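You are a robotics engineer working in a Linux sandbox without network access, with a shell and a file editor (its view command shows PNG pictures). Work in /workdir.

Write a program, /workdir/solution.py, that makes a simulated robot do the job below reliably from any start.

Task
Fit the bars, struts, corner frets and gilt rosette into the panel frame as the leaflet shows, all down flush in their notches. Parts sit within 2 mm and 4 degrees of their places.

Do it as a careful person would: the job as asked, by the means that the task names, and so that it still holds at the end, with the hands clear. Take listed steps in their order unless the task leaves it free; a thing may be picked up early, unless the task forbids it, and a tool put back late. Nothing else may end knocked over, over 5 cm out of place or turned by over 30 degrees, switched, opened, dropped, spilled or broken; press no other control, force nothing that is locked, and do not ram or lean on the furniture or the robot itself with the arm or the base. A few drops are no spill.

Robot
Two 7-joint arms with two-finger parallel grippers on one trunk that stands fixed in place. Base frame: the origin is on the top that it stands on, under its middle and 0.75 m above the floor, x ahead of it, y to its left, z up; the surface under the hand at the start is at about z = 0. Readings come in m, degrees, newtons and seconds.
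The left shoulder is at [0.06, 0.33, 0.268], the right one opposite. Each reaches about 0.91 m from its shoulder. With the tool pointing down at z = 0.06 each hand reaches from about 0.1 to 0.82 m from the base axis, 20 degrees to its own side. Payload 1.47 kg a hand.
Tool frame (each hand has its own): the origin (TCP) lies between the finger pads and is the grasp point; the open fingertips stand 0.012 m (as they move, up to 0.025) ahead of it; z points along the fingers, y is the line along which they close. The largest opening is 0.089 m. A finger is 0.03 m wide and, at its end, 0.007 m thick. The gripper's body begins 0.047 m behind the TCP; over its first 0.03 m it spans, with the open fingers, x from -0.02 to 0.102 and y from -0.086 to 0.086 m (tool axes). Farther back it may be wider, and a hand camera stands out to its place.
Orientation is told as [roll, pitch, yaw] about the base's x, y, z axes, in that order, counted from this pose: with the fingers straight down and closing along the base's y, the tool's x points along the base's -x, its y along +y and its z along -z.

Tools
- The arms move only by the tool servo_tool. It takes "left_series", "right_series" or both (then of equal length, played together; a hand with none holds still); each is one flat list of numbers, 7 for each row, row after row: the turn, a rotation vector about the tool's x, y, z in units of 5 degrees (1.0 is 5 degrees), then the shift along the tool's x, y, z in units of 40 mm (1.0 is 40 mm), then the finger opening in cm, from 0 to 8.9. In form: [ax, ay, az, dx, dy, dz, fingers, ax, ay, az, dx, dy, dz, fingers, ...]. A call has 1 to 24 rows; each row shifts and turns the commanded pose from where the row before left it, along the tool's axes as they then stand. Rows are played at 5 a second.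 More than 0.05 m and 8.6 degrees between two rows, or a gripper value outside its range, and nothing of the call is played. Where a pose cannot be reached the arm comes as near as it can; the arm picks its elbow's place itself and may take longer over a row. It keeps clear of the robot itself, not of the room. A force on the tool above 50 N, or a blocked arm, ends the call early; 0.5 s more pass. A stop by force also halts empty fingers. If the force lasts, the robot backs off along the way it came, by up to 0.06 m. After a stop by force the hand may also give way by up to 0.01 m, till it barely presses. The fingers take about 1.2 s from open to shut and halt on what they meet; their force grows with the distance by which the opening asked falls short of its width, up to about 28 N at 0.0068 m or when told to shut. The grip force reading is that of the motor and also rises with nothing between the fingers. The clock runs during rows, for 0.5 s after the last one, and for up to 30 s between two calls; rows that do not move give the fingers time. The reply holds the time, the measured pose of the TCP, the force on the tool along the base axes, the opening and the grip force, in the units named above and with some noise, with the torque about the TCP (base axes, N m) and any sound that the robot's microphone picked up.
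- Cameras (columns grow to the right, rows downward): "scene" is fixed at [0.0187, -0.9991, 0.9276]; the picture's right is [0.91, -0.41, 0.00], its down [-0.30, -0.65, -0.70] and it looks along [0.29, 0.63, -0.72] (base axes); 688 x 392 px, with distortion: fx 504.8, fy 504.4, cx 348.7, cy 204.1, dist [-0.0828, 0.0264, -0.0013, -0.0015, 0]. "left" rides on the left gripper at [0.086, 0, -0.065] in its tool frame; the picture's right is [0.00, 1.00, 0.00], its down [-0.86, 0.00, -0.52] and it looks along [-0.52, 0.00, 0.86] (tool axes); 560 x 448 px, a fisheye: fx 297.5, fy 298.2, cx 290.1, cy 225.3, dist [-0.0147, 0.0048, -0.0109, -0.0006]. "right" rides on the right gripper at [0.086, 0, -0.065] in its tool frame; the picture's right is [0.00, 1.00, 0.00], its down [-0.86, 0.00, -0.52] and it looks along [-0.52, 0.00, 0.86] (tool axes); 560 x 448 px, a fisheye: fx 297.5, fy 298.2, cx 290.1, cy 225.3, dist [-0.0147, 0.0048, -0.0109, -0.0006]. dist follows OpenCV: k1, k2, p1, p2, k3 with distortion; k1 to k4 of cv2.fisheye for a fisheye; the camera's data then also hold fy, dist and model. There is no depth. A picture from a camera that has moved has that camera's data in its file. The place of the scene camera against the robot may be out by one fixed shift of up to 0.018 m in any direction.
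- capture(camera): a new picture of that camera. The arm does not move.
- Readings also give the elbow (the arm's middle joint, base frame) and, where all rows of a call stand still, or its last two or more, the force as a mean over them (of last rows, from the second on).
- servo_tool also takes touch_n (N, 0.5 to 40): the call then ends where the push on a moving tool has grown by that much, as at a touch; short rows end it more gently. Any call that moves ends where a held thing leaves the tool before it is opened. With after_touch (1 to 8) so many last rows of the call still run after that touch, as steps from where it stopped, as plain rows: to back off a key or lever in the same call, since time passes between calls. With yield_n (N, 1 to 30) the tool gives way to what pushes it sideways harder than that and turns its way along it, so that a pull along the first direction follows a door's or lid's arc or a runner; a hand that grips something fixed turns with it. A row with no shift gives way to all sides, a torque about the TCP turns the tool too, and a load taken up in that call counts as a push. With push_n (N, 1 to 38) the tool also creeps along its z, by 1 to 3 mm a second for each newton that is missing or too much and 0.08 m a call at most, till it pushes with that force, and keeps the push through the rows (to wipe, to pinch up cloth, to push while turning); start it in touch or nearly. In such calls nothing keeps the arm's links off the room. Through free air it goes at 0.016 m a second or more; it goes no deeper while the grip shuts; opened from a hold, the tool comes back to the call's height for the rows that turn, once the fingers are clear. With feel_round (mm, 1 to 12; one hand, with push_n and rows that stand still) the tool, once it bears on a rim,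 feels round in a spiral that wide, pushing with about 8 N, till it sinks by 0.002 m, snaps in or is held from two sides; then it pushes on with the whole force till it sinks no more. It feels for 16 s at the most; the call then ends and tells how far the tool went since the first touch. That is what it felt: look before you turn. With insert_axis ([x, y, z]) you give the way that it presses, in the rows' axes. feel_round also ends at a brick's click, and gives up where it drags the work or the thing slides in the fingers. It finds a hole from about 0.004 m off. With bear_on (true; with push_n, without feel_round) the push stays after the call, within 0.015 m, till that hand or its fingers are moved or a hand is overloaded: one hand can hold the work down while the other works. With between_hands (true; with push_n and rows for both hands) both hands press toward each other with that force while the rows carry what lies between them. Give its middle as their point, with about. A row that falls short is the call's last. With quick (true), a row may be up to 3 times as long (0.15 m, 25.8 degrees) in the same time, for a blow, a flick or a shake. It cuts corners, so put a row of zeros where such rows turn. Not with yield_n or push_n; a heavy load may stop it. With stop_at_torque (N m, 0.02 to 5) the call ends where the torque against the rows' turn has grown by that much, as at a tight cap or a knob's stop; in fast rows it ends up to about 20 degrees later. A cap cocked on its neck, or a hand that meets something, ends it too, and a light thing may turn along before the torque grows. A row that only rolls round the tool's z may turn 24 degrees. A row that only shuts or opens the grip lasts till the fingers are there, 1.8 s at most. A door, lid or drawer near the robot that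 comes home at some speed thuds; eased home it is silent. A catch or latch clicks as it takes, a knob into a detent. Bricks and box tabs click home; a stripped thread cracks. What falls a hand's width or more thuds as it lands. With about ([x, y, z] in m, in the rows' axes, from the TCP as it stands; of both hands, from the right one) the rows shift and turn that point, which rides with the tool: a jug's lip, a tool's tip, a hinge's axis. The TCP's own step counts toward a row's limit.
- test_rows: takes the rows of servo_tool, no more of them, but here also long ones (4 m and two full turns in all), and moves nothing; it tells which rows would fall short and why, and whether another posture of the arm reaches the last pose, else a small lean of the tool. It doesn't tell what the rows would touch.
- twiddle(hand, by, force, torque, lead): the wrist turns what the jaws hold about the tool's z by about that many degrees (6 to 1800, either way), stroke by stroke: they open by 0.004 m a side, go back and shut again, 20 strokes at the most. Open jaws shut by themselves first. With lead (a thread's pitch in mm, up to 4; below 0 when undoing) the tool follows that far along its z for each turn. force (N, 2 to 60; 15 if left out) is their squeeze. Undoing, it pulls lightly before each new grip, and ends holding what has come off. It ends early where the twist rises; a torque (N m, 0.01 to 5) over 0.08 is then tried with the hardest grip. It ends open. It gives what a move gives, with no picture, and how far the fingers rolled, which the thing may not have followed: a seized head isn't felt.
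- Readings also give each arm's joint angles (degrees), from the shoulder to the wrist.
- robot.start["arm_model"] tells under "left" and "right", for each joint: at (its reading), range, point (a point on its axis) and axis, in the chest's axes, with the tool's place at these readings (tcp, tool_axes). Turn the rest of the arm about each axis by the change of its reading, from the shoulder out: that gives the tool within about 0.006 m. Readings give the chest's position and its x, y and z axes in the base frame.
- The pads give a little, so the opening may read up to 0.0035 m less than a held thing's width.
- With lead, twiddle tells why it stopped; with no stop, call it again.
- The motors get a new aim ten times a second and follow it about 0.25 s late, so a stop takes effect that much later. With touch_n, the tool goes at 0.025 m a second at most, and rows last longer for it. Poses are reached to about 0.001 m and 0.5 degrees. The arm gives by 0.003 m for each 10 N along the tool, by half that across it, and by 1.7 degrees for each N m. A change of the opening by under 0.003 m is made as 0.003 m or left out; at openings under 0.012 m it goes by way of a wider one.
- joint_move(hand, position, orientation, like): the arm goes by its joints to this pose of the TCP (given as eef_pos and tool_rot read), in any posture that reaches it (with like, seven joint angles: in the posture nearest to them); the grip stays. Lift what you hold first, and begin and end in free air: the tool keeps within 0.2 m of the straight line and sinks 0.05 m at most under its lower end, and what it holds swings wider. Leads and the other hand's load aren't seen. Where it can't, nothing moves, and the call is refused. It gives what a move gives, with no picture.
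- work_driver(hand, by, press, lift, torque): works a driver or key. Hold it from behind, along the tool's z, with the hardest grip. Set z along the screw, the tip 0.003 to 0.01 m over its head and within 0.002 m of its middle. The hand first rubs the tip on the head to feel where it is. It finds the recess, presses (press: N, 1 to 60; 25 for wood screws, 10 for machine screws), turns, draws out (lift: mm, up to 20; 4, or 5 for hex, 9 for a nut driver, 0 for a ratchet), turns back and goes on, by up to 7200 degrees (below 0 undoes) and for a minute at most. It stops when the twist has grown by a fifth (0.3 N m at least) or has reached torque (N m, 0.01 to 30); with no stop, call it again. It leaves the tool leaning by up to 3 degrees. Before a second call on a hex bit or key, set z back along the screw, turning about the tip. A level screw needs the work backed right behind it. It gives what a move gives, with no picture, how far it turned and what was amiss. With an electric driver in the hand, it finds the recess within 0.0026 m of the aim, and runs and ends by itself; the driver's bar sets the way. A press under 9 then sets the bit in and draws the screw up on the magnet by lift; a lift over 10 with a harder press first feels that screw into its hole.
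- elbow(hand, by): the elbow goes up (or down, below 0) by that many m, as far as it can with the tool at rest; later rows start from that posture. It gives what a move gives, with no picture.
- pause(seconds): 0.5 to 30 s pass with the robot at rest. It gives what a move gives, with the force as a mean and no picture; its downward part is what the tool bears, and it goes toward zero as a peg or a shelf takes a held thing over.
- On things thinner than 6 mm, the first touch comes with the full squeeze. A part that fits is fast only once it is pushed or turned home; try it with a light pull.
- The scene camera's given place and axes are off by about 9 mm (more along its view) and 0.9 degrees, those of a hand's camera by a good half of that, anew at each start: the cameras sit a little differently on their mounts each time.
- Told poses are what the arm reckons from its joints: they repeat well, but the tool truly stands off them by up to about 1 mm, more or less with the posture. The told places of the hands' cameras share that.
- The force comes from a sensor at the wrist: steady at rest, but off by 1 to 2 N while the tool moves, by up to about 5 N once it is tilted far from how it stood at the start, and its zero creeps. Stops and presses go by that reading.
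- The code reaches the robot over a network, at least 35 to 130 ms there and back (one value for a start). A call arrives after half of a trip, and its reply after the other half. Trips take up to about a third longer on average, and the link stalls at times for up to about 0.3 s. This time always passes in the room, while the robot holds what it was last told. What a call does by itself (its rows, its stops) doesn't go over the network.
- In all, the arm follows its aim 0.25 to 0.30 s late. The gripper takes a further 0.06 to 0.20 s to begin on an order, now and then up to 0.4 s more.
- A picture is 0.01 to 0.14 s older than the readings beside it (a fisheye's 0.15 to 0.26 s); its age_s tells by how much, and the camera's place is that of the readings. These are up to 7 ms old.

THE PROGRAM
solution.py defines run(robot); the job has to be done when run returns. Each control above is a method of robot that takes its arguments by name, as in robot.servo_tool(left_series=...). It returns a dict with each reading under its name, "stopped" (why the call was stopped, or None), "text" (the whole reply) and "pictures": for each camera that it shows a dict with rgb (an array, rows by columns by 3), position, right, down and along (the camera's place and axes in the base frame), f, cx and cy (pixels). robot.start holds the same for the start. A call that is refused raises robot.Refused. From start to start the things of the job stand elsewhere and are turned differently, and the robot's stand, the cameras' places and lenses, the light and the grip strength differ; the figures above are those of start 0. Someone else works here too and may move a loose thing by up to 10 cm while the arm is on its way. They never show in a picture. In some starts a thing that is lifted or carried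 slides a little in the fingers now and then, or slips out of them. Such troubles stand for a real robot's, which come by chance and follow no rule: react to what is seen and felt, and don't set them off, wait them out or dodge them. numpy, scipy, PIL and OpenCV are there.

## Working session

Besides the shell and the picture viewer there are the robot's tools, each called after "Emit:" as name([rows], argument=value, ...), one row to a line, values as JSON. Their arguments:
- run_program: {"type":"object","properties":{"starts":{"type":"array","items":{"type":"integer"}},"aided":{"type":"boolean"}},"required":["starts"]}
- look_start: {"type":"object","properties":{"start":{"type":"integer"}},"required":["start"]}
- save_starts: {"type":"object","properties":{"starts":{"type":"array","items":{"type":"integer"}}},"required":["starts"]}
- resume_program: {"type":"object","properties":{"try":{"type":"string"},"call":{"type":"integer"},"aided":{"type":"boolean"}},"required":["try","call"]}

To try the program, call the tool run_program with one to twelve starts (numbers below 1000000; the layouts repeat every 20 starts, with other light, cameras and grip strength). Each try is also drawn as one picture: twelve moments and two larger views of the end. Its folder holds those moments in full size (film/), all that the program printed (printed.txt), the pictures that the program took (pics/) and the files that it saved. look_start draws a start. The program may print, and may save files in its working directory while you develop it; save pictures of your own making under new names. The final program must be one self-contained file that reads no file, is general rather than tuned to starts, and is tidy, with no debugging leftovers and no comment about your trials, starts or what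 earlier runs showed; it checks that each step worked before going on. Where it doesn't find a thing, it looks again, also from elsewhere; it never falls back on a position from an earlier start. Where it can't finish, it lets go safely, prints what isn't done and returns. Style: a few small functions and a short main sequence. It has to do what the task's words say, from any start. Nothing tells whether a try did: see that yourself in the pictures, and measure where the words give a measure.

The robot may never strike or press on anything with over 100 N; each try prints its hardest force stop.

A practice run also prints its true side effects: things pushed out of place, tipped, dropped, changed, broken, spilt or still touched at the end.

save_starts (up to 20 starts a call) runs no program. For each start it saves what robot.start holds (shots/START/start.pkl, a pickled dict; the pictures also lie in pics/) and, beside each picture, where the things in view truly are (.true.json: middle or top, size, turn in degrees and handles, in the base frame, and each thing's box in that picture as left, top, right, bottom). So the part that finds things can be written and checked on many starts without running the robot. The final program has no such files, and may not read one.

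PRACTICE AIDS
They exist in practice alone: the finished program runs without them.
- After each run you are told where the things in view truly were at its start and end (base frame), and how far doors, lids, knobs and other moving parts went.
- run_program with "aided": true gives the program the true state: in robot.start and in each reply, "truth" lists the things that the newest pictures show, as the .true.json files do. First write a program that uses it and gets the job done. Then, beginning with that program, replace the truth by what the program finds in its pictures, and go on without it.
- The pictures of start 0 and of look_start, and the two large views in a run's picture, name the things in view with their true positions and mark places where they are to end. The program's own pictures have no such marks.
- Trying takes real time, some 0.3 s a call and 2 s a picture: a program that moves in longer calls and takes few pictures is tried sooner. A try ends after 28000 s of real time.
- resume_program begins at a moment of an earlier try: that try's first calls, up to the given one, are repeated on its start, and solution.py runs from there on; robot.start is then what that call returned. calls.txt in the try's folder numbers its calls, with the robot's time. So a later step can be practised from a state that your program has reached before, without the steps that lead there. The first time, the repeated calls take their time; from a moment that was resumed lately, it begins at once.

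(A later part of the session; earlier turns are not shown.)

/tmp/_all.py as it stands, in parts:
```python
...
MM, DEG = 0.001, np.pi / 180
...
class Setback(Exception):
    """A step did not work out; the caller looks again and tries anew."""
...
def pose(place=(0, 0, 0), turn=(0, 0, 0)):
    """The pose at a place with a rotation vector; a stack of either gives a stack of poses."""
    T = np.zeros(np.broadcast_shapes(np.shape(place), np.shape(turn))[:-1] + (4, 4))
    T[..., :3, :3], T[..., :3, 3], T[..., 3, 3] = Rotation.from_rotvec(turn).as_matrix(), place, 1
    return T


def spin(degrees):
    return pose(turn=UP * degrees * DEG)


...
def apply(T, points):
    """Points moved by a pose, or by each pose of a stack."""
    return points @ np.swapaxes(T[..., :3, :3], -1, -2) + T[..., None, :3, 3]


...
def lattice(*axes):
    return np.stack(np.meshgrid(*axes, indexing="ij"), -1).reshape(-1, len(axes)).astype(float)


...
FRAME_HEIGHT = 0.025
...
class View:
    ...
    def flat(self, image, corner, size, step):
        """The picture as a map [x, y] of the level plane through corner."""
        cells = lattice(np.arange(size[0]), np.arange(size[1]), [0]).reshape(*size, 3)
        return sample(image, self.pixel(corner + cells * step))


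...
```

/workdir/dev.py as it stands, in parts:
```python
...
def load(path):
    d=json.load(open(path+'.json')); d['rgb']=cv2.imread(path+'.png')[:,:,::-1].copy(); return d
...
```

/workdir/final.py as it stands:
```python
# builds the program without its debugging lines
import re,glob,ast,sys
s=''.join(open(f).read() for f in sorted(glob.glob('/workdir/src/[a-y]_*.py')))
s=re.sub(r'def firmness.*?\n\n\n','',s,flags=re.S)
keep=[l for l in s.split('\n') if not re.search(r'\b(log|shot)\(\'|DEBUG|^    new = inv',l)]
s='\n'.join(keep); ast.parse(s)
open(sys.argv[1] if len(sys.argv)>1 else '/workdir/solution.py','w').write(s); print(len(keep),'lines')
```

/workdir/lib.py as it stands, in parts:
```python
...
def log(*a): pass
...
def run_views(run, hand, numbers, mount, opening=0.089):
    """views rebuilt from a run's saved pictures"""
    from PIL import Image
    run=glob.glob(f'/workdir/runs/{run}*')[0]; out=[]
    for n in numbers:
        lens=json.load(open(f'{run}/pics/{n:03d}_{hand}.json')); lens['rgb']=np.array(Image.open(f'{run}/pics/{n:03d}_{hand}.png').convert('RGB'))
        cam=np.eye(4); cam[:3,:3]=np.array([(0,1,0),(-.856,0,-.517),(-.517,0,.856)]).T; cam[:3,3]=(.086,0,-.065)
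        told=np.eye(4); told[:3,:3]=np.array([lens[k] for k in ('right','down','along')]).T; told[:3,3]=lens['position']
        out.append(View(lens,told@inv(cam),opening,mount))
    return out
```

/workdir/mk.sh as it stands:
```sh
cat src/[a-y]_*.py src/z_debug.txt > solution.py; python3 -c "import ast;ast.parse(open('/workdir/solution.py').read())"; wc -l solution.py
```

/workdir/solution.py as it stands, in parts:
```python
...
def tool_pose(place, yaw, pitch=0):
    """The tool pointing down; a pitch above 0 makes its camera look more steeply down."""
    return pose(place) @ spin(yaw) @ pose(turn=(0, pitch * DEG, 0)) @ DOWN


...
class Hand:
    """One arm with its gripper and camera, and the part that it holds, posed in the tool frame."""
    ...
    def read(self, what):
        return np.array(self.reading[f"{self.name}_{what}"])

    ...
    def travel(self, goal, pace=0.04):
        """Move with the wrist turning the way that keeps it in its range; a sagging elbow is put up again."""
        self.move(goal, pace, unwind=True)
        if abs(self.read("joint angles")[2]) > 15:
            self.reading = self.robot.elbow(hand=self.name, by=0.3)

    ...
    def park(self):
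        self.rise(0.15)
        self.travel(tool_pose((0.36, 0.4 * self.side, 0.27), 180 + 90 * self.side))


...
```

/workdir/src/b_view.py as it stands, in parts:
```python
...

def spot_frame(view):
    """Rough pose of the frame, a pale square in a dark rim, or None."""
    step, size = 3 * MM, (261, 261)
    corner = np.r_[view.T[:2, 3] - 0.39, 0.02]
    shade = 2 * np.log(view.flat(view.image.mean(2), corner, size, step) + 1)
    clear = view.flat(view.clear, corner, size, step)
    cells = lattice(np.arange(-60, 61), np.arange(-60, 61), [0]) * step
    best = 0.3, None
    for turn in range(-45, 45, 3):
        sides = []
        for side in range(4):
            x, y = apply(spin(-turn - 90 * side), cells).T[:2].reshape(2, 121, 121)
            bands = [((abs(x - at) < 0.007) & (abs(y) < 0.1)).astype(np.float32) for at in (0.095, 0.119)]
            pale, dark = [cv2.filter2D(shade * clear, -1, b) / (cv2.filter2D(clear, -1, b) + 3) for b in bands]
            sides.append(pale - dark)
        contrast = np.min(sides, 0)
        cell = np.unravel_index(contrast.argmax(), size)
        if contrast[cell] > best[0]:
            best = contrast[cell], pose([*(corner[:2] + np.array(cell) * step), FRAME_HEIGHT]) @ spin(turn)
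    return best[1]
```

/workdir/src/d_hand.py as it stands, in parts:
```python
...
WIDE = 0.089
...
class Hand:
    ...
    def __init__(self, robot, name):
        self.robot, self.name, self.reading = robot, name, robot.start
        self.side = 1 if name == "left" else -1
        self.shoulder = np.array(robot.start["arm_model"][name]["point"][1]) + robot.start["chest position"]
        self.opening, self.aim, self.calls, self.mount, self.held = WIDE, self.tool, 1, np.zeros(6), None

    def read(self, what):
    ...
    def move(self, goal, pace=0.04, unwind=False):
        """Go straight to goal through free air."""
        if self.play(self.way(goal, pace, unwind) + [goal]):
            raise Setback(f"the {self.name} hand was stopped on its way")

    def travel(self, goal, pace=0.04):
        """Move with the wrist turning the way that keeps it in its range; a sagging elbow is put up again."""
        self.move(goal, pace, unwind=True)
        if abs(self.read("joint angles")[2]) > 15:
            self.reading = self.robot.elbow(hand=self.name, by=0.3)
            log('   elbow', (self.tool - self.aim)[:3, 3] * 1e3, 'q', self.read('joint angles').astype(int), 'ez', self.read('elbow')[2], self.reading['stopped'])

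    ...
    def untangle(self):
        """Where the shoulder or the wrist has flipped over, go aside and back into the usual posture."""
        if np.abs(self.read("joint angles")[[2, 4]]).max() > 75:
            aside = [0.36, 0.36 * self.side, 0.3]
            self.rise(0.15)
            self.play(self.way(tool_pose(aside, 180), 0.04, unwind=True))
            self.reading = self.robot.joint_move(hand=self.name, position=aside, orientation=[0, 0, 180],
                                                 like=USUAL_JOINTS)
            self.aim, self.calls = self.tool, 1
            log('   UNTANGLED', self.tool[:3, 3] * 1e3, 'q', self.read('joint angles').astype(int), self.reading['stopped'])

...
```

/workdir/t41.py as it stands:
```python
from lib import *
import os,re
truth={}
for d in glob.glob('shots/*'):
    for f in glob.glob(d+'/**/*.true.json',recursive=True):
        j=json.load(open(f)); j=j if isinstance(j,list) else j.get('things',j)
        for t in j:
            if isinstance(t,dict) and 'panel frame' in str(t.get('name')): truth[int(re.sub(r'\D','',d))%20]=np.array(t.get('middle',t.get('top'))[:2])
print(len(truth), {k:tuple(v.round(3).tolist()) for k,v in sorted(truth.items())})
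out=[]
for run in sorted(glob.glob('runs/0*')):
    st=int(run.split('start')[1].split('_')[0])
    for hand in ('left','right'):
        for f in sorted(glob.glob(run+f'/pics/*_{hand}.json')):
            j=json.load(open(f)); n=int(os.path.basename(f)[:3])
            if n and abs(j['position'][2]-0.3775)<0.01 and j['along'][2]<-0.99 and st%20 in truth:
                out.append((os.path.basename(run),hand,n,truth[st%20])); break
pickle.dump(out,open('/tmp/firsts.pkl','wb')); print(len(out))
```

```bash
cd /workdir; f=$(find shots -name "*.true.json" | head -1); echo $f; head -c 500 $f; echo; for r in 023_start100 025_start4 025_start9 030_start10; do echo == $r; n=$(grep -n -i "was stopped on its way" runs/$r/log.txt | head -1 | cut -d: -f1); [ -n "$n" ] && sed -n "$((n-3)),$((n))p" runs/$r/log.txt | cut -c1-420; done
```

```text
shots/3/pics/000_scene.true.json
{"time_s": 0.0, "things": [{"name": "notched bar", "centre": [0.348, 0.059, 0.021], "size": [0.23, 0.012, 0.018], "yaw": 0.0, "tilt": 0, "foot_top_z": [0.012, 0.03], "box": [246, 160, 290, 189]}, {"name": "notched bar", "centre": [0.348, 0.159, 0.021], "size": [0.23, 0.012, 0.018], "yaw": 1.0, "tilt": 0, "foot_top_z": [0.012, 0.03], "box": [227, 144, 264, 171]}, {"name": "bridging bar", "centre": [0.287, 0.126, 0.021], "size": [0.23, 0.012, 0.018], "yaw": -9.0, "tilt": 0, "foot_top_z": [0.012, 0
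== 023_start100
   play 8 {'touch_n': 5} [369.5 108.7  40.4] err [ 0.04 -0.14 -0.6 ] [ 0.   -0.   -0.29] F [-0.2 -0.3 -0.3] [ 0.05 -0.03  0.01] 0.0234 77.6 q [ 20   5  15 147  -2  27  37] ez 0.555  ["left joints allow a turn about the tool's z of: [250.0, -140.0]"]
   play 1 {} [369.5 108.6  40.5] err [ 0.04 -0.22 -0.4 ] [ 0.   -0.    0.06] F [ 0.  -0.4 -0.1] [ 0.05 -0.02  0.  ] 0.0119 79.0 q [ 20   5  15 147  -2  27  37] ez 0.555  ["left joints allow a turn about the tool's z of: [250.0, -140.0]"]
   play 3 {} [369.1 109.   74.2] err [-0.37  0.22 -0.3 ] [-0.1  -0.    0.05] F [ 0.1 -0.3 -0.4] [0.04 0.01 0.  ] 0.0 80.3 q [ 20   0  15 146   0  33  35] ez 0.562 stopped in row 3 (left hand): the held thing left the tool; the commanded pose is now the  ["left joints allow a turn about the tool's z of: [210.0, -140.0]"]
SETBACK the left hand was stopped on its way 80.3
== 025_start4
   play 8 {'touch_n': 5} [ 266.7 -397.6   56.4] err [-0.11 -0.46  0.25] [-0.    0.1   0.12] F [ 0.   0.2 -0.5] [-0.04  0.01  0.  ] 0.0492 1605.0 q [  -8  -33  -15  178  -14   35 -101] ez 0.54  ["right joints allow a turn about the tool's z of: [220.0, -110.0]"]
   play 1 {} [ 266.7 -397.6   56.4] err [-0.09 -0.38  0.21] [ 0.   -0.02  0.1 ] F [-0.2  0.1 -0.4] [-0.02  0.02 -0.01] 0.0376 1606.2 q [  -8  -33  -15  178  -14   35 -101] ez 0.54  ["right joints allow a turn about the tool's z of: [220.0, -110.0]"]
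   play 3 {} [ 267.  -397.6   90.7] err [ 0.23 -0.32  0.29] [ 0.   -0.01  0.09] F [ 0.   0.3 -0.7] [-0.04  0.03 -0.03] 0.005 1607.6 q [  -7  -43  -14  176  -13   46 -101] ez 0.517 stopped in row 3 (right hand): the held thing left the tool; the commanded pose is now the ["right joints allow a turn about the tool's z of: [250.0, -110.0]"]
SETBACK the right hand was stopped on its way 1607.6
== 025_start9
   play 8 {'touch_n': 5} [ 412.8 -260.6   50.4] err [-0.55 -0.17 -0.1 ] [ 0.08  0.05 -0.19] F [ 0.6 -1.1  0.6] [ 0.16  0.11 -0.05] 0.024 1308.4 q [   5    0    5  151    0   28 -111] ez 0.561  ["right joints allow a turn about the tool's z of: [280.0, -60.0]"]
   play 1 {} [ 412.8 -260.6   50.5] err [-0.46 -0.15  0.02] [ 0.07  0.04 -0.16] F [ 0.4 -1.1  0.9] [ 0.14  0.1  -0.05] 0.012 1309.6 q [   5    0    5  151    0   28 -111] ez 0.561  ["right joints allow a turn about the tool's z of: [280.0, -60.0]"]
   play 3 {} [ 413.2 -260.9   93.5] err [ 0.02 -0.42 -0.03] [ 0.06  0.04 -0.13] F [ 0.6 -0.9  0.4] [ 0.13  0.12 -0.05] 0.0 1311.1 q [   5   -7    5  150    1   37 -112] ez 0.565 stopped in row 3 (right hand): the held thing left the tool; the commanded pose is now the ["right joints allow a turn about the tool's z of: [290.0, -60.0]"]
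SETBACK the right hand was stopped on its way 1311.1
== 030_start10
   play 1 {} [421.7 309.   40.9] err [-0.28 -0.02 -0.1 ] [ 0.17 -0.08  0.05] F [-0.4  0.5  0. ] [-0.06 -0.07  0.  ] 0.012 196.5 q [ 10   2  -6 151   0  26   3] ez 0.559  ["left joints allow a turn about the tool's z of: [180.0, -170.0]"]
   play 3 {} [421.7 309.3  75.1] err [-0.23  0.28  0.08] [ 0.14 -0.07  0.14] F [ 0.   0.5 -0.4] [-0.06 -0.01 -0.02] 0.012 197.7 q [ 10  -4  -6 150  -1  33   4] ez 0.564  ["left joints allow a turn about the tool's z of: [180.0, -170.0]"]
   play 14 {} [407.9  48.1  74.5] err [  6.1  115.51  -0.4 ] [0.1  0.   0.08] F [-0.3  0.   0. ] [ 0.01 -0.04 -0.01] 0.0 200.1 q [ 28  10  10 132  -3  37  42] ez 0.547 stopped in row 10 (left hand): the held thing left the tool; the commanded pose is now the ["left joints allow a turn about the tool's z of: [260.0, -140.0]"]
SETBACK the left hand was stopped on its way 200.1
```

```bash
cd /workdir; sed -i "s/t.get('middle',t.get('top'))/t['centre']/" t41.py; python3 t41.py | cut -c1-700; cat > t42.py <<'E'
from lib import *
L=pickle.load(open('/tmp/firsts.pkl','rb'))
def maps(view):
    step, size = 3 * MM, (261, 261)
    corner = np.r_[view.T[:2, 3] - 0.39, 0.02]
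    shade = 2 * np.log(view.flat(view.image.mean(2), corner, size, step) + 1)
    clear = view.flat(view.clear, corner, size, step)
    cells = lattice(np.arange(-60, 61), np.arange(-60, 61), [0]) * step
    out=[]
    for turn in range(-45, 45, 3):
        sides = []
        for side in range(4):
            x, y = apply(spin(-turn - 90 * side), cells).T[:2].reshape(2, 121, 121)
            bands = [((abs(x - at) < 0.007) & (abs(y) < 0.1)).astype(np.float32) for at in (0.095, 0.119)]
            pale, dark = [cv2.filter2D(shade * clear, -1, b) / (cv2.filter2D(clear, -1, b) + 3) for b in bands]
            sides.append(pale - dark)
        out.append(np.min(sides,0))
    return np.max(out,0), lattice(np.arange(261),np.arange(261)).reshape(261,261,2)*step+corner[:2]
res=[]
for run,hand,n,tr in L:
    v=run_views(run,hand,[n],np.zeros(6))[0]
    m,xy=maps(v); d=norm(xy-tr,axis=-1); inner=np.zeros_like(m,bool); inner[60:-60,60:-60]=True
    res.append((m[d<0.025].max(), m[(d>0.04)].max(), m[(d>0.04)&inner].max(), run,hand,n))
for r in sorted(res,key=lambda r:r[0]-r[1])[:10]: print(np.round(r[:3],2),r[3:])
print()
for r in sorted(res,key=lambda r:r[0]-r[2])[:10]: print(np.round(r[:3],2),r[3:])
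E
time python3 t42.py
```

```text
17 {0: (0.338, -0.076), 1: (0.388, 0.024), 2: (0.388, -0.026), 3: (0.338, -0.126), 5: (0.388, 0.024), 6: (0.388, -0.076), 7: (0.388, -0.076), 9: (0.388, -0.026), 10: (0.388, -0.026), 11: (0.388, 0.024), 12: (0.338, 0.024), 13: (0.338, -0.026), 14: (0.388, -0.026), 15: (0.338, 0.024), 16: (0.388, -0.076), 18: (0.338, 0.024), 19: (0.388, -0.026)}
41Traceback (most recent call last):
  File "/workdir/t42.py", line 21, in <module>
    v=run_views(run,hand,[n],np.zeros(6))[0]
      ~~~~~~~~~^^^^^^^^^^^^^^^^^^^^^^^^^^
  File "/workdir/lib.py", line 31, in run_views
    lens=json.load(open(f'{run}/pics/{n:03d}_{hand}.json')); lens['rgb']=np.array(Image.open(f'{run}/pics/{n:03d}_{hand}.png').convert('RGB'))
                   ~~~~^^^^^^^^^^^^^^^^^^^^^^^^^^^^^^^^^^^
FileNotFoundError: [Errno 2] No such file or directory: '/workdir/runs/028_start16/pics/102_right.json'

real	0m12.392s
user	0m12.355s
sys	0m0.072s
```

```bash
cd /workdir; sed -i "s|run=glob.glob(f'/workdir/runs/{run}\*')\[0\]|run=sorted(glob.glob(f'/workdir/runs/{run}*'))[0]|" lib.py; sed -i "s/^out=\[\]/truth.update({8:np.array((0.338,-0.076)),17:np.array((0.338,-0.026))}); out=[]/; s/abs(j\['position'\]\[2\]-0.3775)<0.01 and j\['along'\]\[2\]<-0.99/j['position'][2]>0.3 and j['along'][2]<-0.95 and abs(j['position'][1])<0.2/" t41.py; python3 t41.py | tail -1; df -h /workdir | tail -1; time python3 t42.py
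```

```text
45
/dev/vda        252G  9.0G   73G  11% /Traceback (most recent call last):
  File "/workdir/t42.py", line 21, in <module>
    v=run_views(run,hand,[n],np.zeros(6))[0]
      ~~~~~~~~~^^^^^^^^^^^^^^^^^^^^^^^^^^
  File "/workdir/lib.py", line 31, in run_views
    lens=json.load(open(f'{run}/pics/{n:03d}_{hand}.json')); lens['rgb']=np.array(Image.open(f'{run}/pics/{n:03d}_{hand}.png').convert('RGB'))
                   ~~~~^^^^^^^^^^^^^^^^^^^^^^^^^^^^^^^^^^^
FileNotFoundError: [Errno 2] No such file or directory: '/workdir/runs/028_start16/pics/102_right.json'

real	0m11.371s
user	0m11.465s
sys	0m0.060s
```

```bash
cd /workdir; ls -d runs/028*; sed -i "s|run=sorted(glob.glob(f'/workdir/runs/{run}\*'))\[0\]|run=sorted(glob.glob(f'/workdir/runs/{run}*'))[0] if not __import__('os').path.isdir(f'/workdir/runs/{run}') else f'/workdir/runs/{run}'|" lib.py; grep -n "glob.glob" lib.py | cut -c1-200; for r in runs/0[12]*_start1? runs/023*; do echo -n "$(basename $r):$(ls $r/pics 2>/dev/null | wc -l) "; done; echo; time python3 t42.py
```

```text
runs/028_start1
runs/028_start10
runs/028_start16
29:    run=sorted(glob.glob(f'/workdir/runs/{run}*'))[0] if not __import__('os').path.isdir(f'/workdir/runs/{run}') else f'/workdir/runs/{run}'; out=[]
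025_start15:0 025_start16:0 025_start17:0 027_start10:0 027_start11:0 027_start16:0 027_start17:0 028_start10:440 028_start16:560 029_start16:312 023_start100:0 023_start101:0 023_start102:0 023_start103:0 023_start104:0 023_start105:0 023_start107:0 023_start95:0 023_start96:0 023_start97:0 023_start98:0 023_start99:0 Traceback (most recent call last):
  File "/workdir/t42.py", line 21, in <module>
    v=run_views(run,hand,[n],np.zeros(6))[0]
      ~~~~~~~~~^^^^^^^^^^^^^^^^^^^^^^^^^^
  File "/workdir/lib.py", line 31, in run_views
    lens=json.load(open(f'{run}/pics/{n:03d}_{hand}.json')); lens['rgb']=np.array(Image.open(f'{run}/pics/{n:03d}_{hand}.png').convert('RGB'))
                   ~~~~^^^^^^^^^^^^^^^^^^^^^^^^^^^^^^^^^^^
FileNotFoundError: [Errno 2] No such file or directory: '/workdir/runs/028_start16/pics/102_right.json'

real	0m10.551s
user	0m10.676s
sys	0m0.068s
```

```bash
cd /workdir; sed -i "s/int(os.path.basename(f)\[:3\])/int(os.path.basename(f).split('_')[0])/" t41.py; python3 t41.py | tail -1; time python3 t42.py
```

```text
45
[1.22 1.29 0.27] ('031_start112', 'left', 8)
[0.25 0.31 0.31] ('030_start13', 'right', 1007)
[0.3  0.26 0.17] ('028_start16', 'right', 1020)
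[0.64 0.28 0.19] ('031_start109', 'right', 155)
[0.71 0.32 0.23] ('030_start10', 'right', 250)
[0.75 0.36 0.21] ('030_start7', 'right', 210)
[0.69 0.29 0.24] ('031_start117', 'right', 163)
[0.86 0.46 0.23] ('031_start108', 'right', 244)
[0.72 0.32 0.24] ('028_start10', 'right', 157)
[1.16 0.74 0.3 ] ('031_start117', 'left', 8)

[0.25 0.31 0.31] ('030_start13', 'right', 1007)
[0.3  0.26 0.17] ('028_start16', 'right', 1020)
[0.91 0.48 0.48] ('031_start118', 'right', 162)
[0.84 0.41 0.4 ] ('030_start1', 'right', 152)
[0.69 0.29 0.24] ('031_start117', 'right', 163)
[0.64 0.28 0.19] ('031_start109', 'right', 155)
[0.86 0.43 0.39] ('028_start1', 'right', 150)
[0.71 0.32 0.23] ('030_start10', 'right', 250)
[0.72 0.32 0.24] ('028_start10', 'right', 157)
[0.86 0.38 0.36] ('031_start115', 'right', 203)
real	1m35.614s
user	1m34.766s
sys	0m0.145s
```

```bash
cd /workdir; sh mk.sh; cat >> solution.py <<'E'


def run(robot):
    hand = Hand(robot, "left")
    def say(tag):
        r = hand.reading
        print(tag, hand.read("eef_pos"), hand.read("tool_rot"), hand.read("joint angles").round(), hand.read("elbow"), '|', r["stopped"])
    say('start')
    goal = tool_pose((0.4, 0, 0.28), 235, 28)
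    for k in range(2):
        try:
            hand.travel(goal)
        except Setback as e:
            say('stopped')
    print(hand.reading["text"][:900])
    hand.park(); say('parked')
    hand.travel(goal); say('there')
E
```

```text
1240 solution.py
```

Emit:
resume_program(try="031_start112", call=11)

```text
start 112: the program ran to its end; ended at 43 s after 6 calls; force stops 0; side effects: none; picture: runs/032_start112/film.png
truly, at the start (base frame, m): notched bar middle [0.348, 0.209, 0.021], turned 0.0 degrees; notched bar middle [0.348, 0.309, 0.021], turned 1.0 degrees; bridging bar middle [0.338, 0.259, 0.021], turned -1.0 degrees; bridging bar middle [0.362, 0.378, 0.021], turned -177.0 degrees; short strut middle [0.443, -0.156, 0.021], turned 2.0 degrees; short strut middle [0.443, -0.206, 0.021], turned -2.0 degrees; short strut middle [0.37, -0.316, 0.021], turned 59.0 degrees; short strut middle [0.435, -0.344, 0.021], turned 103.0 degrees; corner fret middle [0.153, -0.094, 0.013], turned 107.0 degrees; corner fret middle [0.338, -0.246, 0.021], turned 180.0 degrees; corner fret middle [0.263, -0.351, 0.021], turned -25.0 degrees; corner fret middle [0.319, -0.134, 0.021], turned -21.0 degrees; gilt rosette middle [0.186, -0.246, 0.028], turned 60.0 degrees; panel frame middle [0.338, 0.024, 0.023], turned -90.0 degrees; lattice panel leaflet middle [0.623, 0.008, 0.133], turned -89.0 degrees; green work board middle [0.338, 0.024, 0.006], turned -90.0 degrees
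truly, at the end (base frame, m): notched bar middle [0.348, 0.209, 0.021], turned 0.0 degrees; notched bar middle [0.348, 0.309, 0.021], turned 1.0 degrees; bridging bar middle [0.338, 0.259, 0.021], turned -1.0 degrees; bridging bar middle [0.362, 0.378, 0.021], turned -177.0 degrees; short strut middle [0.443, -0.156, 0.021], turned 2.0 degrees; short strut middle [0.443, -0.206, 0.021], turned -2.0 degrees; short strut middle [0.37, -0.316, 0.021], turned 59.0 degrees; short strut middle [0.435, -0.344, 0.021], turned 103.0 degrees; corner fret middle [0.153, -0.094, 0.013], turned 107.0 degrees; corner fret middle [0.338, -0.246, 0.021], turned 180.0 degrees; corner fret middle [0.263, -0.351, 0.021], turned -25.0 degrees; corner fret middle [0.319, -0.134, 0.021], turned -21.0 degrees; gilt rosette middle [0.186, -0.246, 0.028], turned 60.0 degrees; paper cup middle [0.24, -0.52, 0.075], turned -105.0 degrees; panel frame middle [0.338, 0.024, 0.023], turned -90.0 degrees; green work board middle [0.338, 0.024, 0.006], turned -90.0 degrees
truly, parts that move: sip flap turns from 0 (shut) to 184 (open) degrees: 0 at the start, 0 to 0 on the way, 0 at the end
start [ 0.05 -0.1   0.17] [ 5.8 12.9 64.8] [ 59.  -9.  27. 138.  23.  44. -45.] [0.04 0.32 0.57] | None
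stopped [ 0.05 -0.1   0.17] [ 5.8 12.9 64.7] [ 59.  -9.  27. 138.  23.  44. -45.] [0.04 0.32 0.57] | None
stopped [ 0.05 -0.1   0.17] [ 5.8 12.9 64.7] [ 59.  -9.  27. 138.  23.  44. -45.] [0.04 0.32 0.57] | None
clock: 31.6
left_eef_pos: [0.0499, -0.1044, 0.174]
left_tool_rot: [5.8, 12.9, 64.7]
left_ft_force: [0.1, -0.4, -0.3]
left_ft_torque: [0.05, 0.04, -0.01]
left_finger_gap: 0.0888
left_finger_force: 0.0
left_joint angles: [59.2, -9.1, 27.4, 137.7, 22.6, 44.0, -44.8]
left_elbow: [0.039, 0.3179, 0.5651]
left hand out of reach, approached as far as the arm can: row 1 (row 1: the arm would meet the other arm; short by 0.014 m and 7.0 degrees)
right_eef_pos: [0.3602, -0.4001, 0.2703]
right_tool_rot: [-0.1, -0.2, 90.1]
right_ft_force: [-0.4, -0.5, 0.0]
right_ft_torque: [0.07, -0.05, 0.0]
right_finger_gap: 0.0888
right_finger_force: 0.0
right_joint angles: [-0.8, -34.2, -10.1, 140.2, -5.7, 73.6, 82.4]
right_elbow: [-0.062, -0.338, 0.5399]
left joints allow a turn about the tool's z of: [130.0, 0.0]
chest position: [0.0, 0.0, 0.2682]
chest axes: [[1.0, 0.0, 0.0], [0.0, 1.0, 0.0], [0.0, 0.0, 1.0]]
parked [0.36 0.4  0.27] [ -0.1  -0.4 -89.6] [-18. -34.   4. 140.   3.  73.  74.] [-0.05  0.29  0.54] | None
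there [ 0.4  -0.    0.28] [   0.    28.1 -125. ] [ 24.   7.  36. 103. -30.  85. 121.] [0.12 0.27 0.55] | None
```

```bash
cd /workdir; cp final_031.py solution.py; md5sum solution.py
```

```text
e8226bec3952bf90b0e33bd3970e02e8  solution.py
```

```bash
cd /workdir; cat > t43.py <<'E'
from lib import *
L=pickle.load(open('/tmp/firsts.pkl','rb'))
def maps(view,close):
    step, size = 3 * MM, (261, 261)
    corner = np.array([0.01,-0.39,0.02])
    shade = 2 * np.log(view.flat(view.image.mean(2), corner, size, step) + 1)
    clear = view.flat(view.clear, corner, size, step)
    closed = cv2.morphologyEx(shade, cv2.MORPH_CLOSE, np.ones((close, close)))
    cells = lattice(np.arange(-60, 61), np.arange(-60, 61), [0]) * step
    out=[]
    for turn in range(-45, 45, 3):
        sides = []
        for side in range(4):
            x, y = apply(spin(-turn - 90 * side), cells).T[:2].reshape(2, 121, 121)
            bands = [((abs(x - at) < 0.007) & (abs(y) < 0.1)).astype(np.float32) for at in (0.095, 0.119)]
            pale, dark = [cv2.matchTemplate(s * clear, b, cv2.TM_CCORR) / (cv2.matchTemplate(clear, b, cv2.TM_CCORR) + 3) for b,s in zip(bands,(closed,shade))]
            sides.append(pale - dark)
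        out.append(np.min(sides,0))
    return np.max(out,0), (lattice(np.arange(141),np.arange(141)).reshape(141,141,2)+60)*step+corner[:2], np.argmax(out,0)*3-45
close=int(sys.argv[1]); res=[]
for run,hand,n,tr in L:
    v=run_views(run,hand,[n],np.zeros(6))[0]
    m,xy,tu=maps(v,close); d=norm(xy-tr,axis=-1); c=np.unravel_index(m.argmax(),m.shape)
    res.append((m[d<0.025].max(), m[(d>0.04)].max(), d[c]*1e3, tu[c], run,hand,n))
print('close',close,'worst err',np.round(sorted(r[2] for r in res)[-4:]),'turn',sorted(abs(int(r[3])) for r in res)[-4:])
for r in sorted(res,key=lambda r:r[0]/r[1])[:6]: print(np.round(r[:4],2),r[4:])
E
(python3 t43.py 1 > /tmp/a1 & python3 t43.py 9 > /tmp/a9; wait); cat /tmp/a1 /tmp/a9
```

```text
close 1 worst err [ 10.  11.  13. 276.] turn [3, 3, 3, 21]
[  0.26   0.3  276.05 -21.  ] ('030_start13', 'right', 1007)
[0.91 0.5  8.   0.  ] ('031_start118', 'right', 162)
[ 0.28  0.14  1.   -3.  ] ('028_start16', 'right', 1020)
[0.85 0.41 6.   0.  ] ('030_start1', 'right', 152)
[ 0.88  0.42  6.   -3.  ] ('028_start1', 'right', 150)
[ 0.88  0.43 12.73  0.  ] ('030_start5', 'right', 154)
close 9 worst err [11. 11. 12. 15.] turn [3, 3, 3, 3]
[ 0.44  0.4  12.08  3.  ] ('030_start13', 'right', 1007)
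[ 0.42  0.3   3.16 -3.  ] ('028_start16', 'right', 1020)
[0.98 0.64 8.   0.  ] ('031_start118', 'right', 162)
[0.92 0.49 6.   0.  ] ('030_start1', 'right', 152)
[ 0.94  0.48 15.    0.  ] ('030_start5', 'right', 154)
[0.95 0.49 6.   0.  ] ('028_start1', 'right', 150)
```

```bash
cd /workdir; python3 - <<'E'
import re
p='src/b_view.py'; s=open(p).read()
i=s.index('def spot_frame'); j=s.index('    return best[1]',i)
s=s[:i]+'''def spot_frame(view):
    """Rough pose of the frame, a pale square in a dark rim that lies within reach of both hands, or None."""
    corner, step, size = np.array([0.04, -0.39, 0.02]), 3 * MM, (231, 261)
    shade = 2 * np.log(view.flat(view.image.mean(2), corner, size, step) + 1)
    without_bars = cv2.morphologyEx(shade, cv2.MORPH_CLOSE, np.ones((9, 9)))
    clear = view.flat(view.clear, corner, size, step)
    cells = lattice(np.arange(-60, 61), np.arange(-60, 61), [0]) * step

    def band_mean(image, turn, at):
        x, y = apply(spin(-turn), cells).T[:2].reshape(2, 121, 121)
        band = ((abs(x - at) < 0.007) & (abs(y) < 0.1)).astype(np.float32)
        return cv2.matchTemplate(image * clear, band, cv2.TM_CCORR) / (cv2.matchTemplate(clear, band, cv2.TM_CCORR) + 3)

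    best = 0.3, None
    for turn in range(-45, 45, 3):
        contrast = np.min([band_mean(without_bars, turn + side, 0.095) - band_mean(shade, turn + side, 0.119)
                           for side in (0, 90, 180, 270)], 0)
        cell = np.unravel_index(contrast.argmax(), contrast.shape)
        if contrast[cell] > best[0]:
            best = contrast[cell], pose([*(corner[:2] + np.add(cell, 60) * step), FRAME_HEIGHT]) @ spin(turn)
'''+s[j:]
open(p,'w').write(s)
p='src/d_hand.py'; s=open(p).read()
def rep(a,b):
    global s
    assert s.count(a)==1,a
    s=s.replace(a,b)
rep("        self.opening, self.aim, self.calls, self.mount, self.held = WIDE, self.tool, 1, np.zeros(6), None\n",
    "        self.opening, self.aim, self.mount, self.held = WIDE, self.tool, np.zeros(6), None\n        self.calls, self.stops = 1, 0\n")
rep('''            raise Setback(f"the {self.name} hand was stopped on its way")''','''            self.stops += 1
            raise Setback(f"the {self.name} hand was stopped on its way")''')
rep("        self.move(goal, pace, unwind=True)\n","        self.move(goal, pace, unwind=True)\n        self.stops = 0\n")
rep('"""Where the shoulder or the wrist has flipped over, go aside and back into the usual posture."""','"""Go aside and into the usual posture if shoulder or wrist has flipped over, or the arm is stuck."""')
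rep('if np.abs(self.read("joint angles")[[2, 4]]).max() > 75:','if np.abs(self.read("joint angles")[[2, 4]]).max() > 75 or self.stops > 1:')
open(p,'w').write(s)
E
sed -n '/def move/,$p' src/d_hand.py | cut -c1-200
cat > t44.py <<'E'
from lib import *
L=pickle.load(open('/tmp/firsts.pkl','rb')); res=[]; t=time.process_time()
for run,hand,n,tr in L:
    T=spot_frame(run_views(run,hand,[n],np.zeros(6))[0]); res.append((999,0) if T is None else (round(norm(T[:2,3]-tr)*1e3),abs(round(np.degrees(np.arctan2(T[1,0],T[0,0]))))))
print(sorted(res)[-6:], max(r[1] for r in res), (time.process_time()-t)/len(L))
E
python3 t44.py
```

```text
    def move(self, goal, pace=0.04, unwind=False):
        """Go straight to goal through free air."""
        if self.play(self.way(goal, pace, unwind) + [goal]):
            self.stops += 1
            raise Setback(f"the {self.name} hand was stopped on its way")

    def travel(self, goal, pace=0.04):
        """Move with the wrist turning the way that keeps it in its range; a sagging elbow is put up again."""
        self.move(goal, pace, unwind=True)
        self.stops = 0
        if abs(self.read("joint angles")[2]) > 15:
            self.reading = self.robot.elbow(hand=self.name, by=0.3)
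            log('   elbow', (self.tool - self.aim)[:3, 3] * 1e3, 'q', self.read('joint angles').astype(int), 'ez', self.read('elbow')[2], self.reading['stopped'])

    def feel(self, goal, newtons, pace=0.004):
        """Go straight toward goal until something pushes back; tells whether something did."""
        return self.play(self.way(goal, pace), touch_n=newtons)

    def fingers(self, opening):
        """Open or shut the fingers; gives the gap they come to."""
        self.opening = opening
        self.play([self.aim])
        return float(self.read("finger_gap"))

    def look(self):
        picture = self.robot.capture(camera=self.name)["pictures"][self.name]
        return View(picture, self.tool, float(self.read("finger_gap")), self.mount)

    def rise(self, height):
        """Go straight up until all of the gripper and its load is at least that high."""
        lacking = height - self.lowest(self.aim)
        if lacking > 0:
            self.move(raised(self.aim, lacking), pace=0.02)

    def untangle(self):
        """Go aside and into the usual posture if shoulder or wrist has flipped over, or the arm is stuck."""
        if np.abs(self.read("joint angles")[[2, 4]]).max() > 75 or self.stops > 1:
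            aside = [0.36, 0.36 * self.side, 0.3]
            self.rise(0.15)
            self.play(self.way(tool_pose(aside, 180), 0.04, unwind=True))
            self.reading = self.robot.joint_move(hand=self.name, position=aside, orientation=[0, 0, 180],
                                                 like=USUAL_JOINTS)
            self.aim, self.calls = self.tool, 1
            log('   UNTANGLED', self.tool[:3, 3] * 1e3, 'q', self.read('joint angles').astype(int), self.reading['stopped'])

    def park(self):
        self.rise(0.15)
        self.travel(tool_pose((0.36, 0.4 * self.side, 0.27), 180 + 90 * self.side))
[(10, 0), (10, 0), (11, 0), (11, 0), (12, 3), (15, 0)] 3 0.6507087144666666
```

```bash
cd /workdir; python3 - <<'E'
p='src/d_hand.py'; s=open(p).read()
a='''raise Setback(f"the {self.name} hand was stopped on its way")'''
assert s.count(a)==1
s=s.replace(a,'''raise Setback(self.reading["stopped"] or f"the {self.name} hand fell short of its goal")''')
open(p,'w').write(s)
E
python3 final.py; cp solution.py final_033.py; awk 'length>120{print FNR": "length}' solution.py; md5sum solution.py; sync
```

```text
1197 lines
3cce007e228e1d4c9b74af04e45ec4d7  solution.py
```

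Emit:
resume_program(try="031_start112", call=11)

```text
start 112: the program ran to its end; ended at 936 s after 530 calls; force stops 0; side effects: none; picture: runs/033_start112/film.png
truly, at the start (base frame, m): notched bar middle [0.348, 0.209, 0.021], turned 0.0 degrees; notched bar middle [0.348, 0.309, 0.021], turned 1.0 degrees; bridging bar middle [0.338, 0.259, 0.021], turned -1.0 degrees; bridging bar middle [0.362, 0.378, 0.021], turned -177.0 degrees; short strut middle [0.443, -0.156, 0.021], turned 2.0 degrees; short strut middle [0.443, -0.206, 0.021], turned -2.0 degrees; short strut middle [0.37, -0.316, 0.021], turned 59.0 degrees; short strut middle [0.435, -0.344, 0.021], turned 103.0 degrees; corner fret middle [0.153, -0.094, 0.013], turned 107.0 degrees; corner fret middle [0.338, -0.246, 0.021], turned 180.0 degrees; corner fret middle [0.263, -0.351, 0.021], turned -25.0 degrees; corner fret middle [0.319, -0.134, 0.021], turned -21.0 degrees; gilt rosette middle [0.186, -0.246, 0.028], turned 60.0 degrees; panel frame middle [0.338, 0.024, 0.023], turned -90.0 degrees; lattice panel leaflet middle [0.623, 0.008, 0.133], turned -89.0 degrees; green work board middle [0.338, 0.024, 0.006], turned -90.0 degrees
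truly, at the end (base frame, m): notched bar middle [0.381, 0.024, 0.025], turned -90.0 degrees; notched bar middle [0.297, 0.024, 0.025], turned -90.0 degrees; bridging bar middle [0.339, 0.066, 0.025], turned 0.0 degrees; bridging bar middle [0.339, -0.018, 0.025], turned -180.0 degrees; short strut middle [0.418, 0.025, 0.025], turned 0.0 degrees; short strut middle [0.259, 0.024, 0.025], turned 0.0 degrees; short strut middle [0.339, -0.054, 0.025], turned 90.0 degrees; short strut middle [0.338, 0.103, 0.025], turned 90.0 degrees; corner fret middle [0.244, 0.118, 0.025], turned 90.0 degrees; corner fret middle [0.245, -0.07, 0.025], turned -180.0 degrees; corner fret middle [0.433, 0.118, 0.025], turned 0.0 degrees; corner fret middle [0.433, -0.069, 0.025], turned -90.0 degrees; gilt rosette middle [0.339, 0.024, 0.032], turned 90.0 degrees; paper cup middle [0.24, -0.52, 0.075], turned -105.0 degrees; sip flap middle [0.338, -0.538, 0.018], turned to 0.0 degrees (shut 0.0, open 184.0); cup lid middle [0.365, -0.545, 0.009], turned -105.0 degrees
truly, parts that move: sip flap turns from 0 (shut) to 184 (open) degrees: 0 at the start, 0 to 0 on the way, 0 at the end
Looking again: the left hand fell short of its goal.
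Looking again: the left hand fell short of its goal.
Looking again: the left hand finds no strut to take.
Looking again: the fingers missed the strut.
Looking again: the corner fret has slid in the fingers.
Not fitted: nothing
```

```bash
cd /workdir; md5sum solution.py final_033.py
```

```text
3cce007e228e1d4c9b74af04e45ec4d7  solution.py
3cce007e228e1d4c9b74af04e45ec4d7  final_033.py
```

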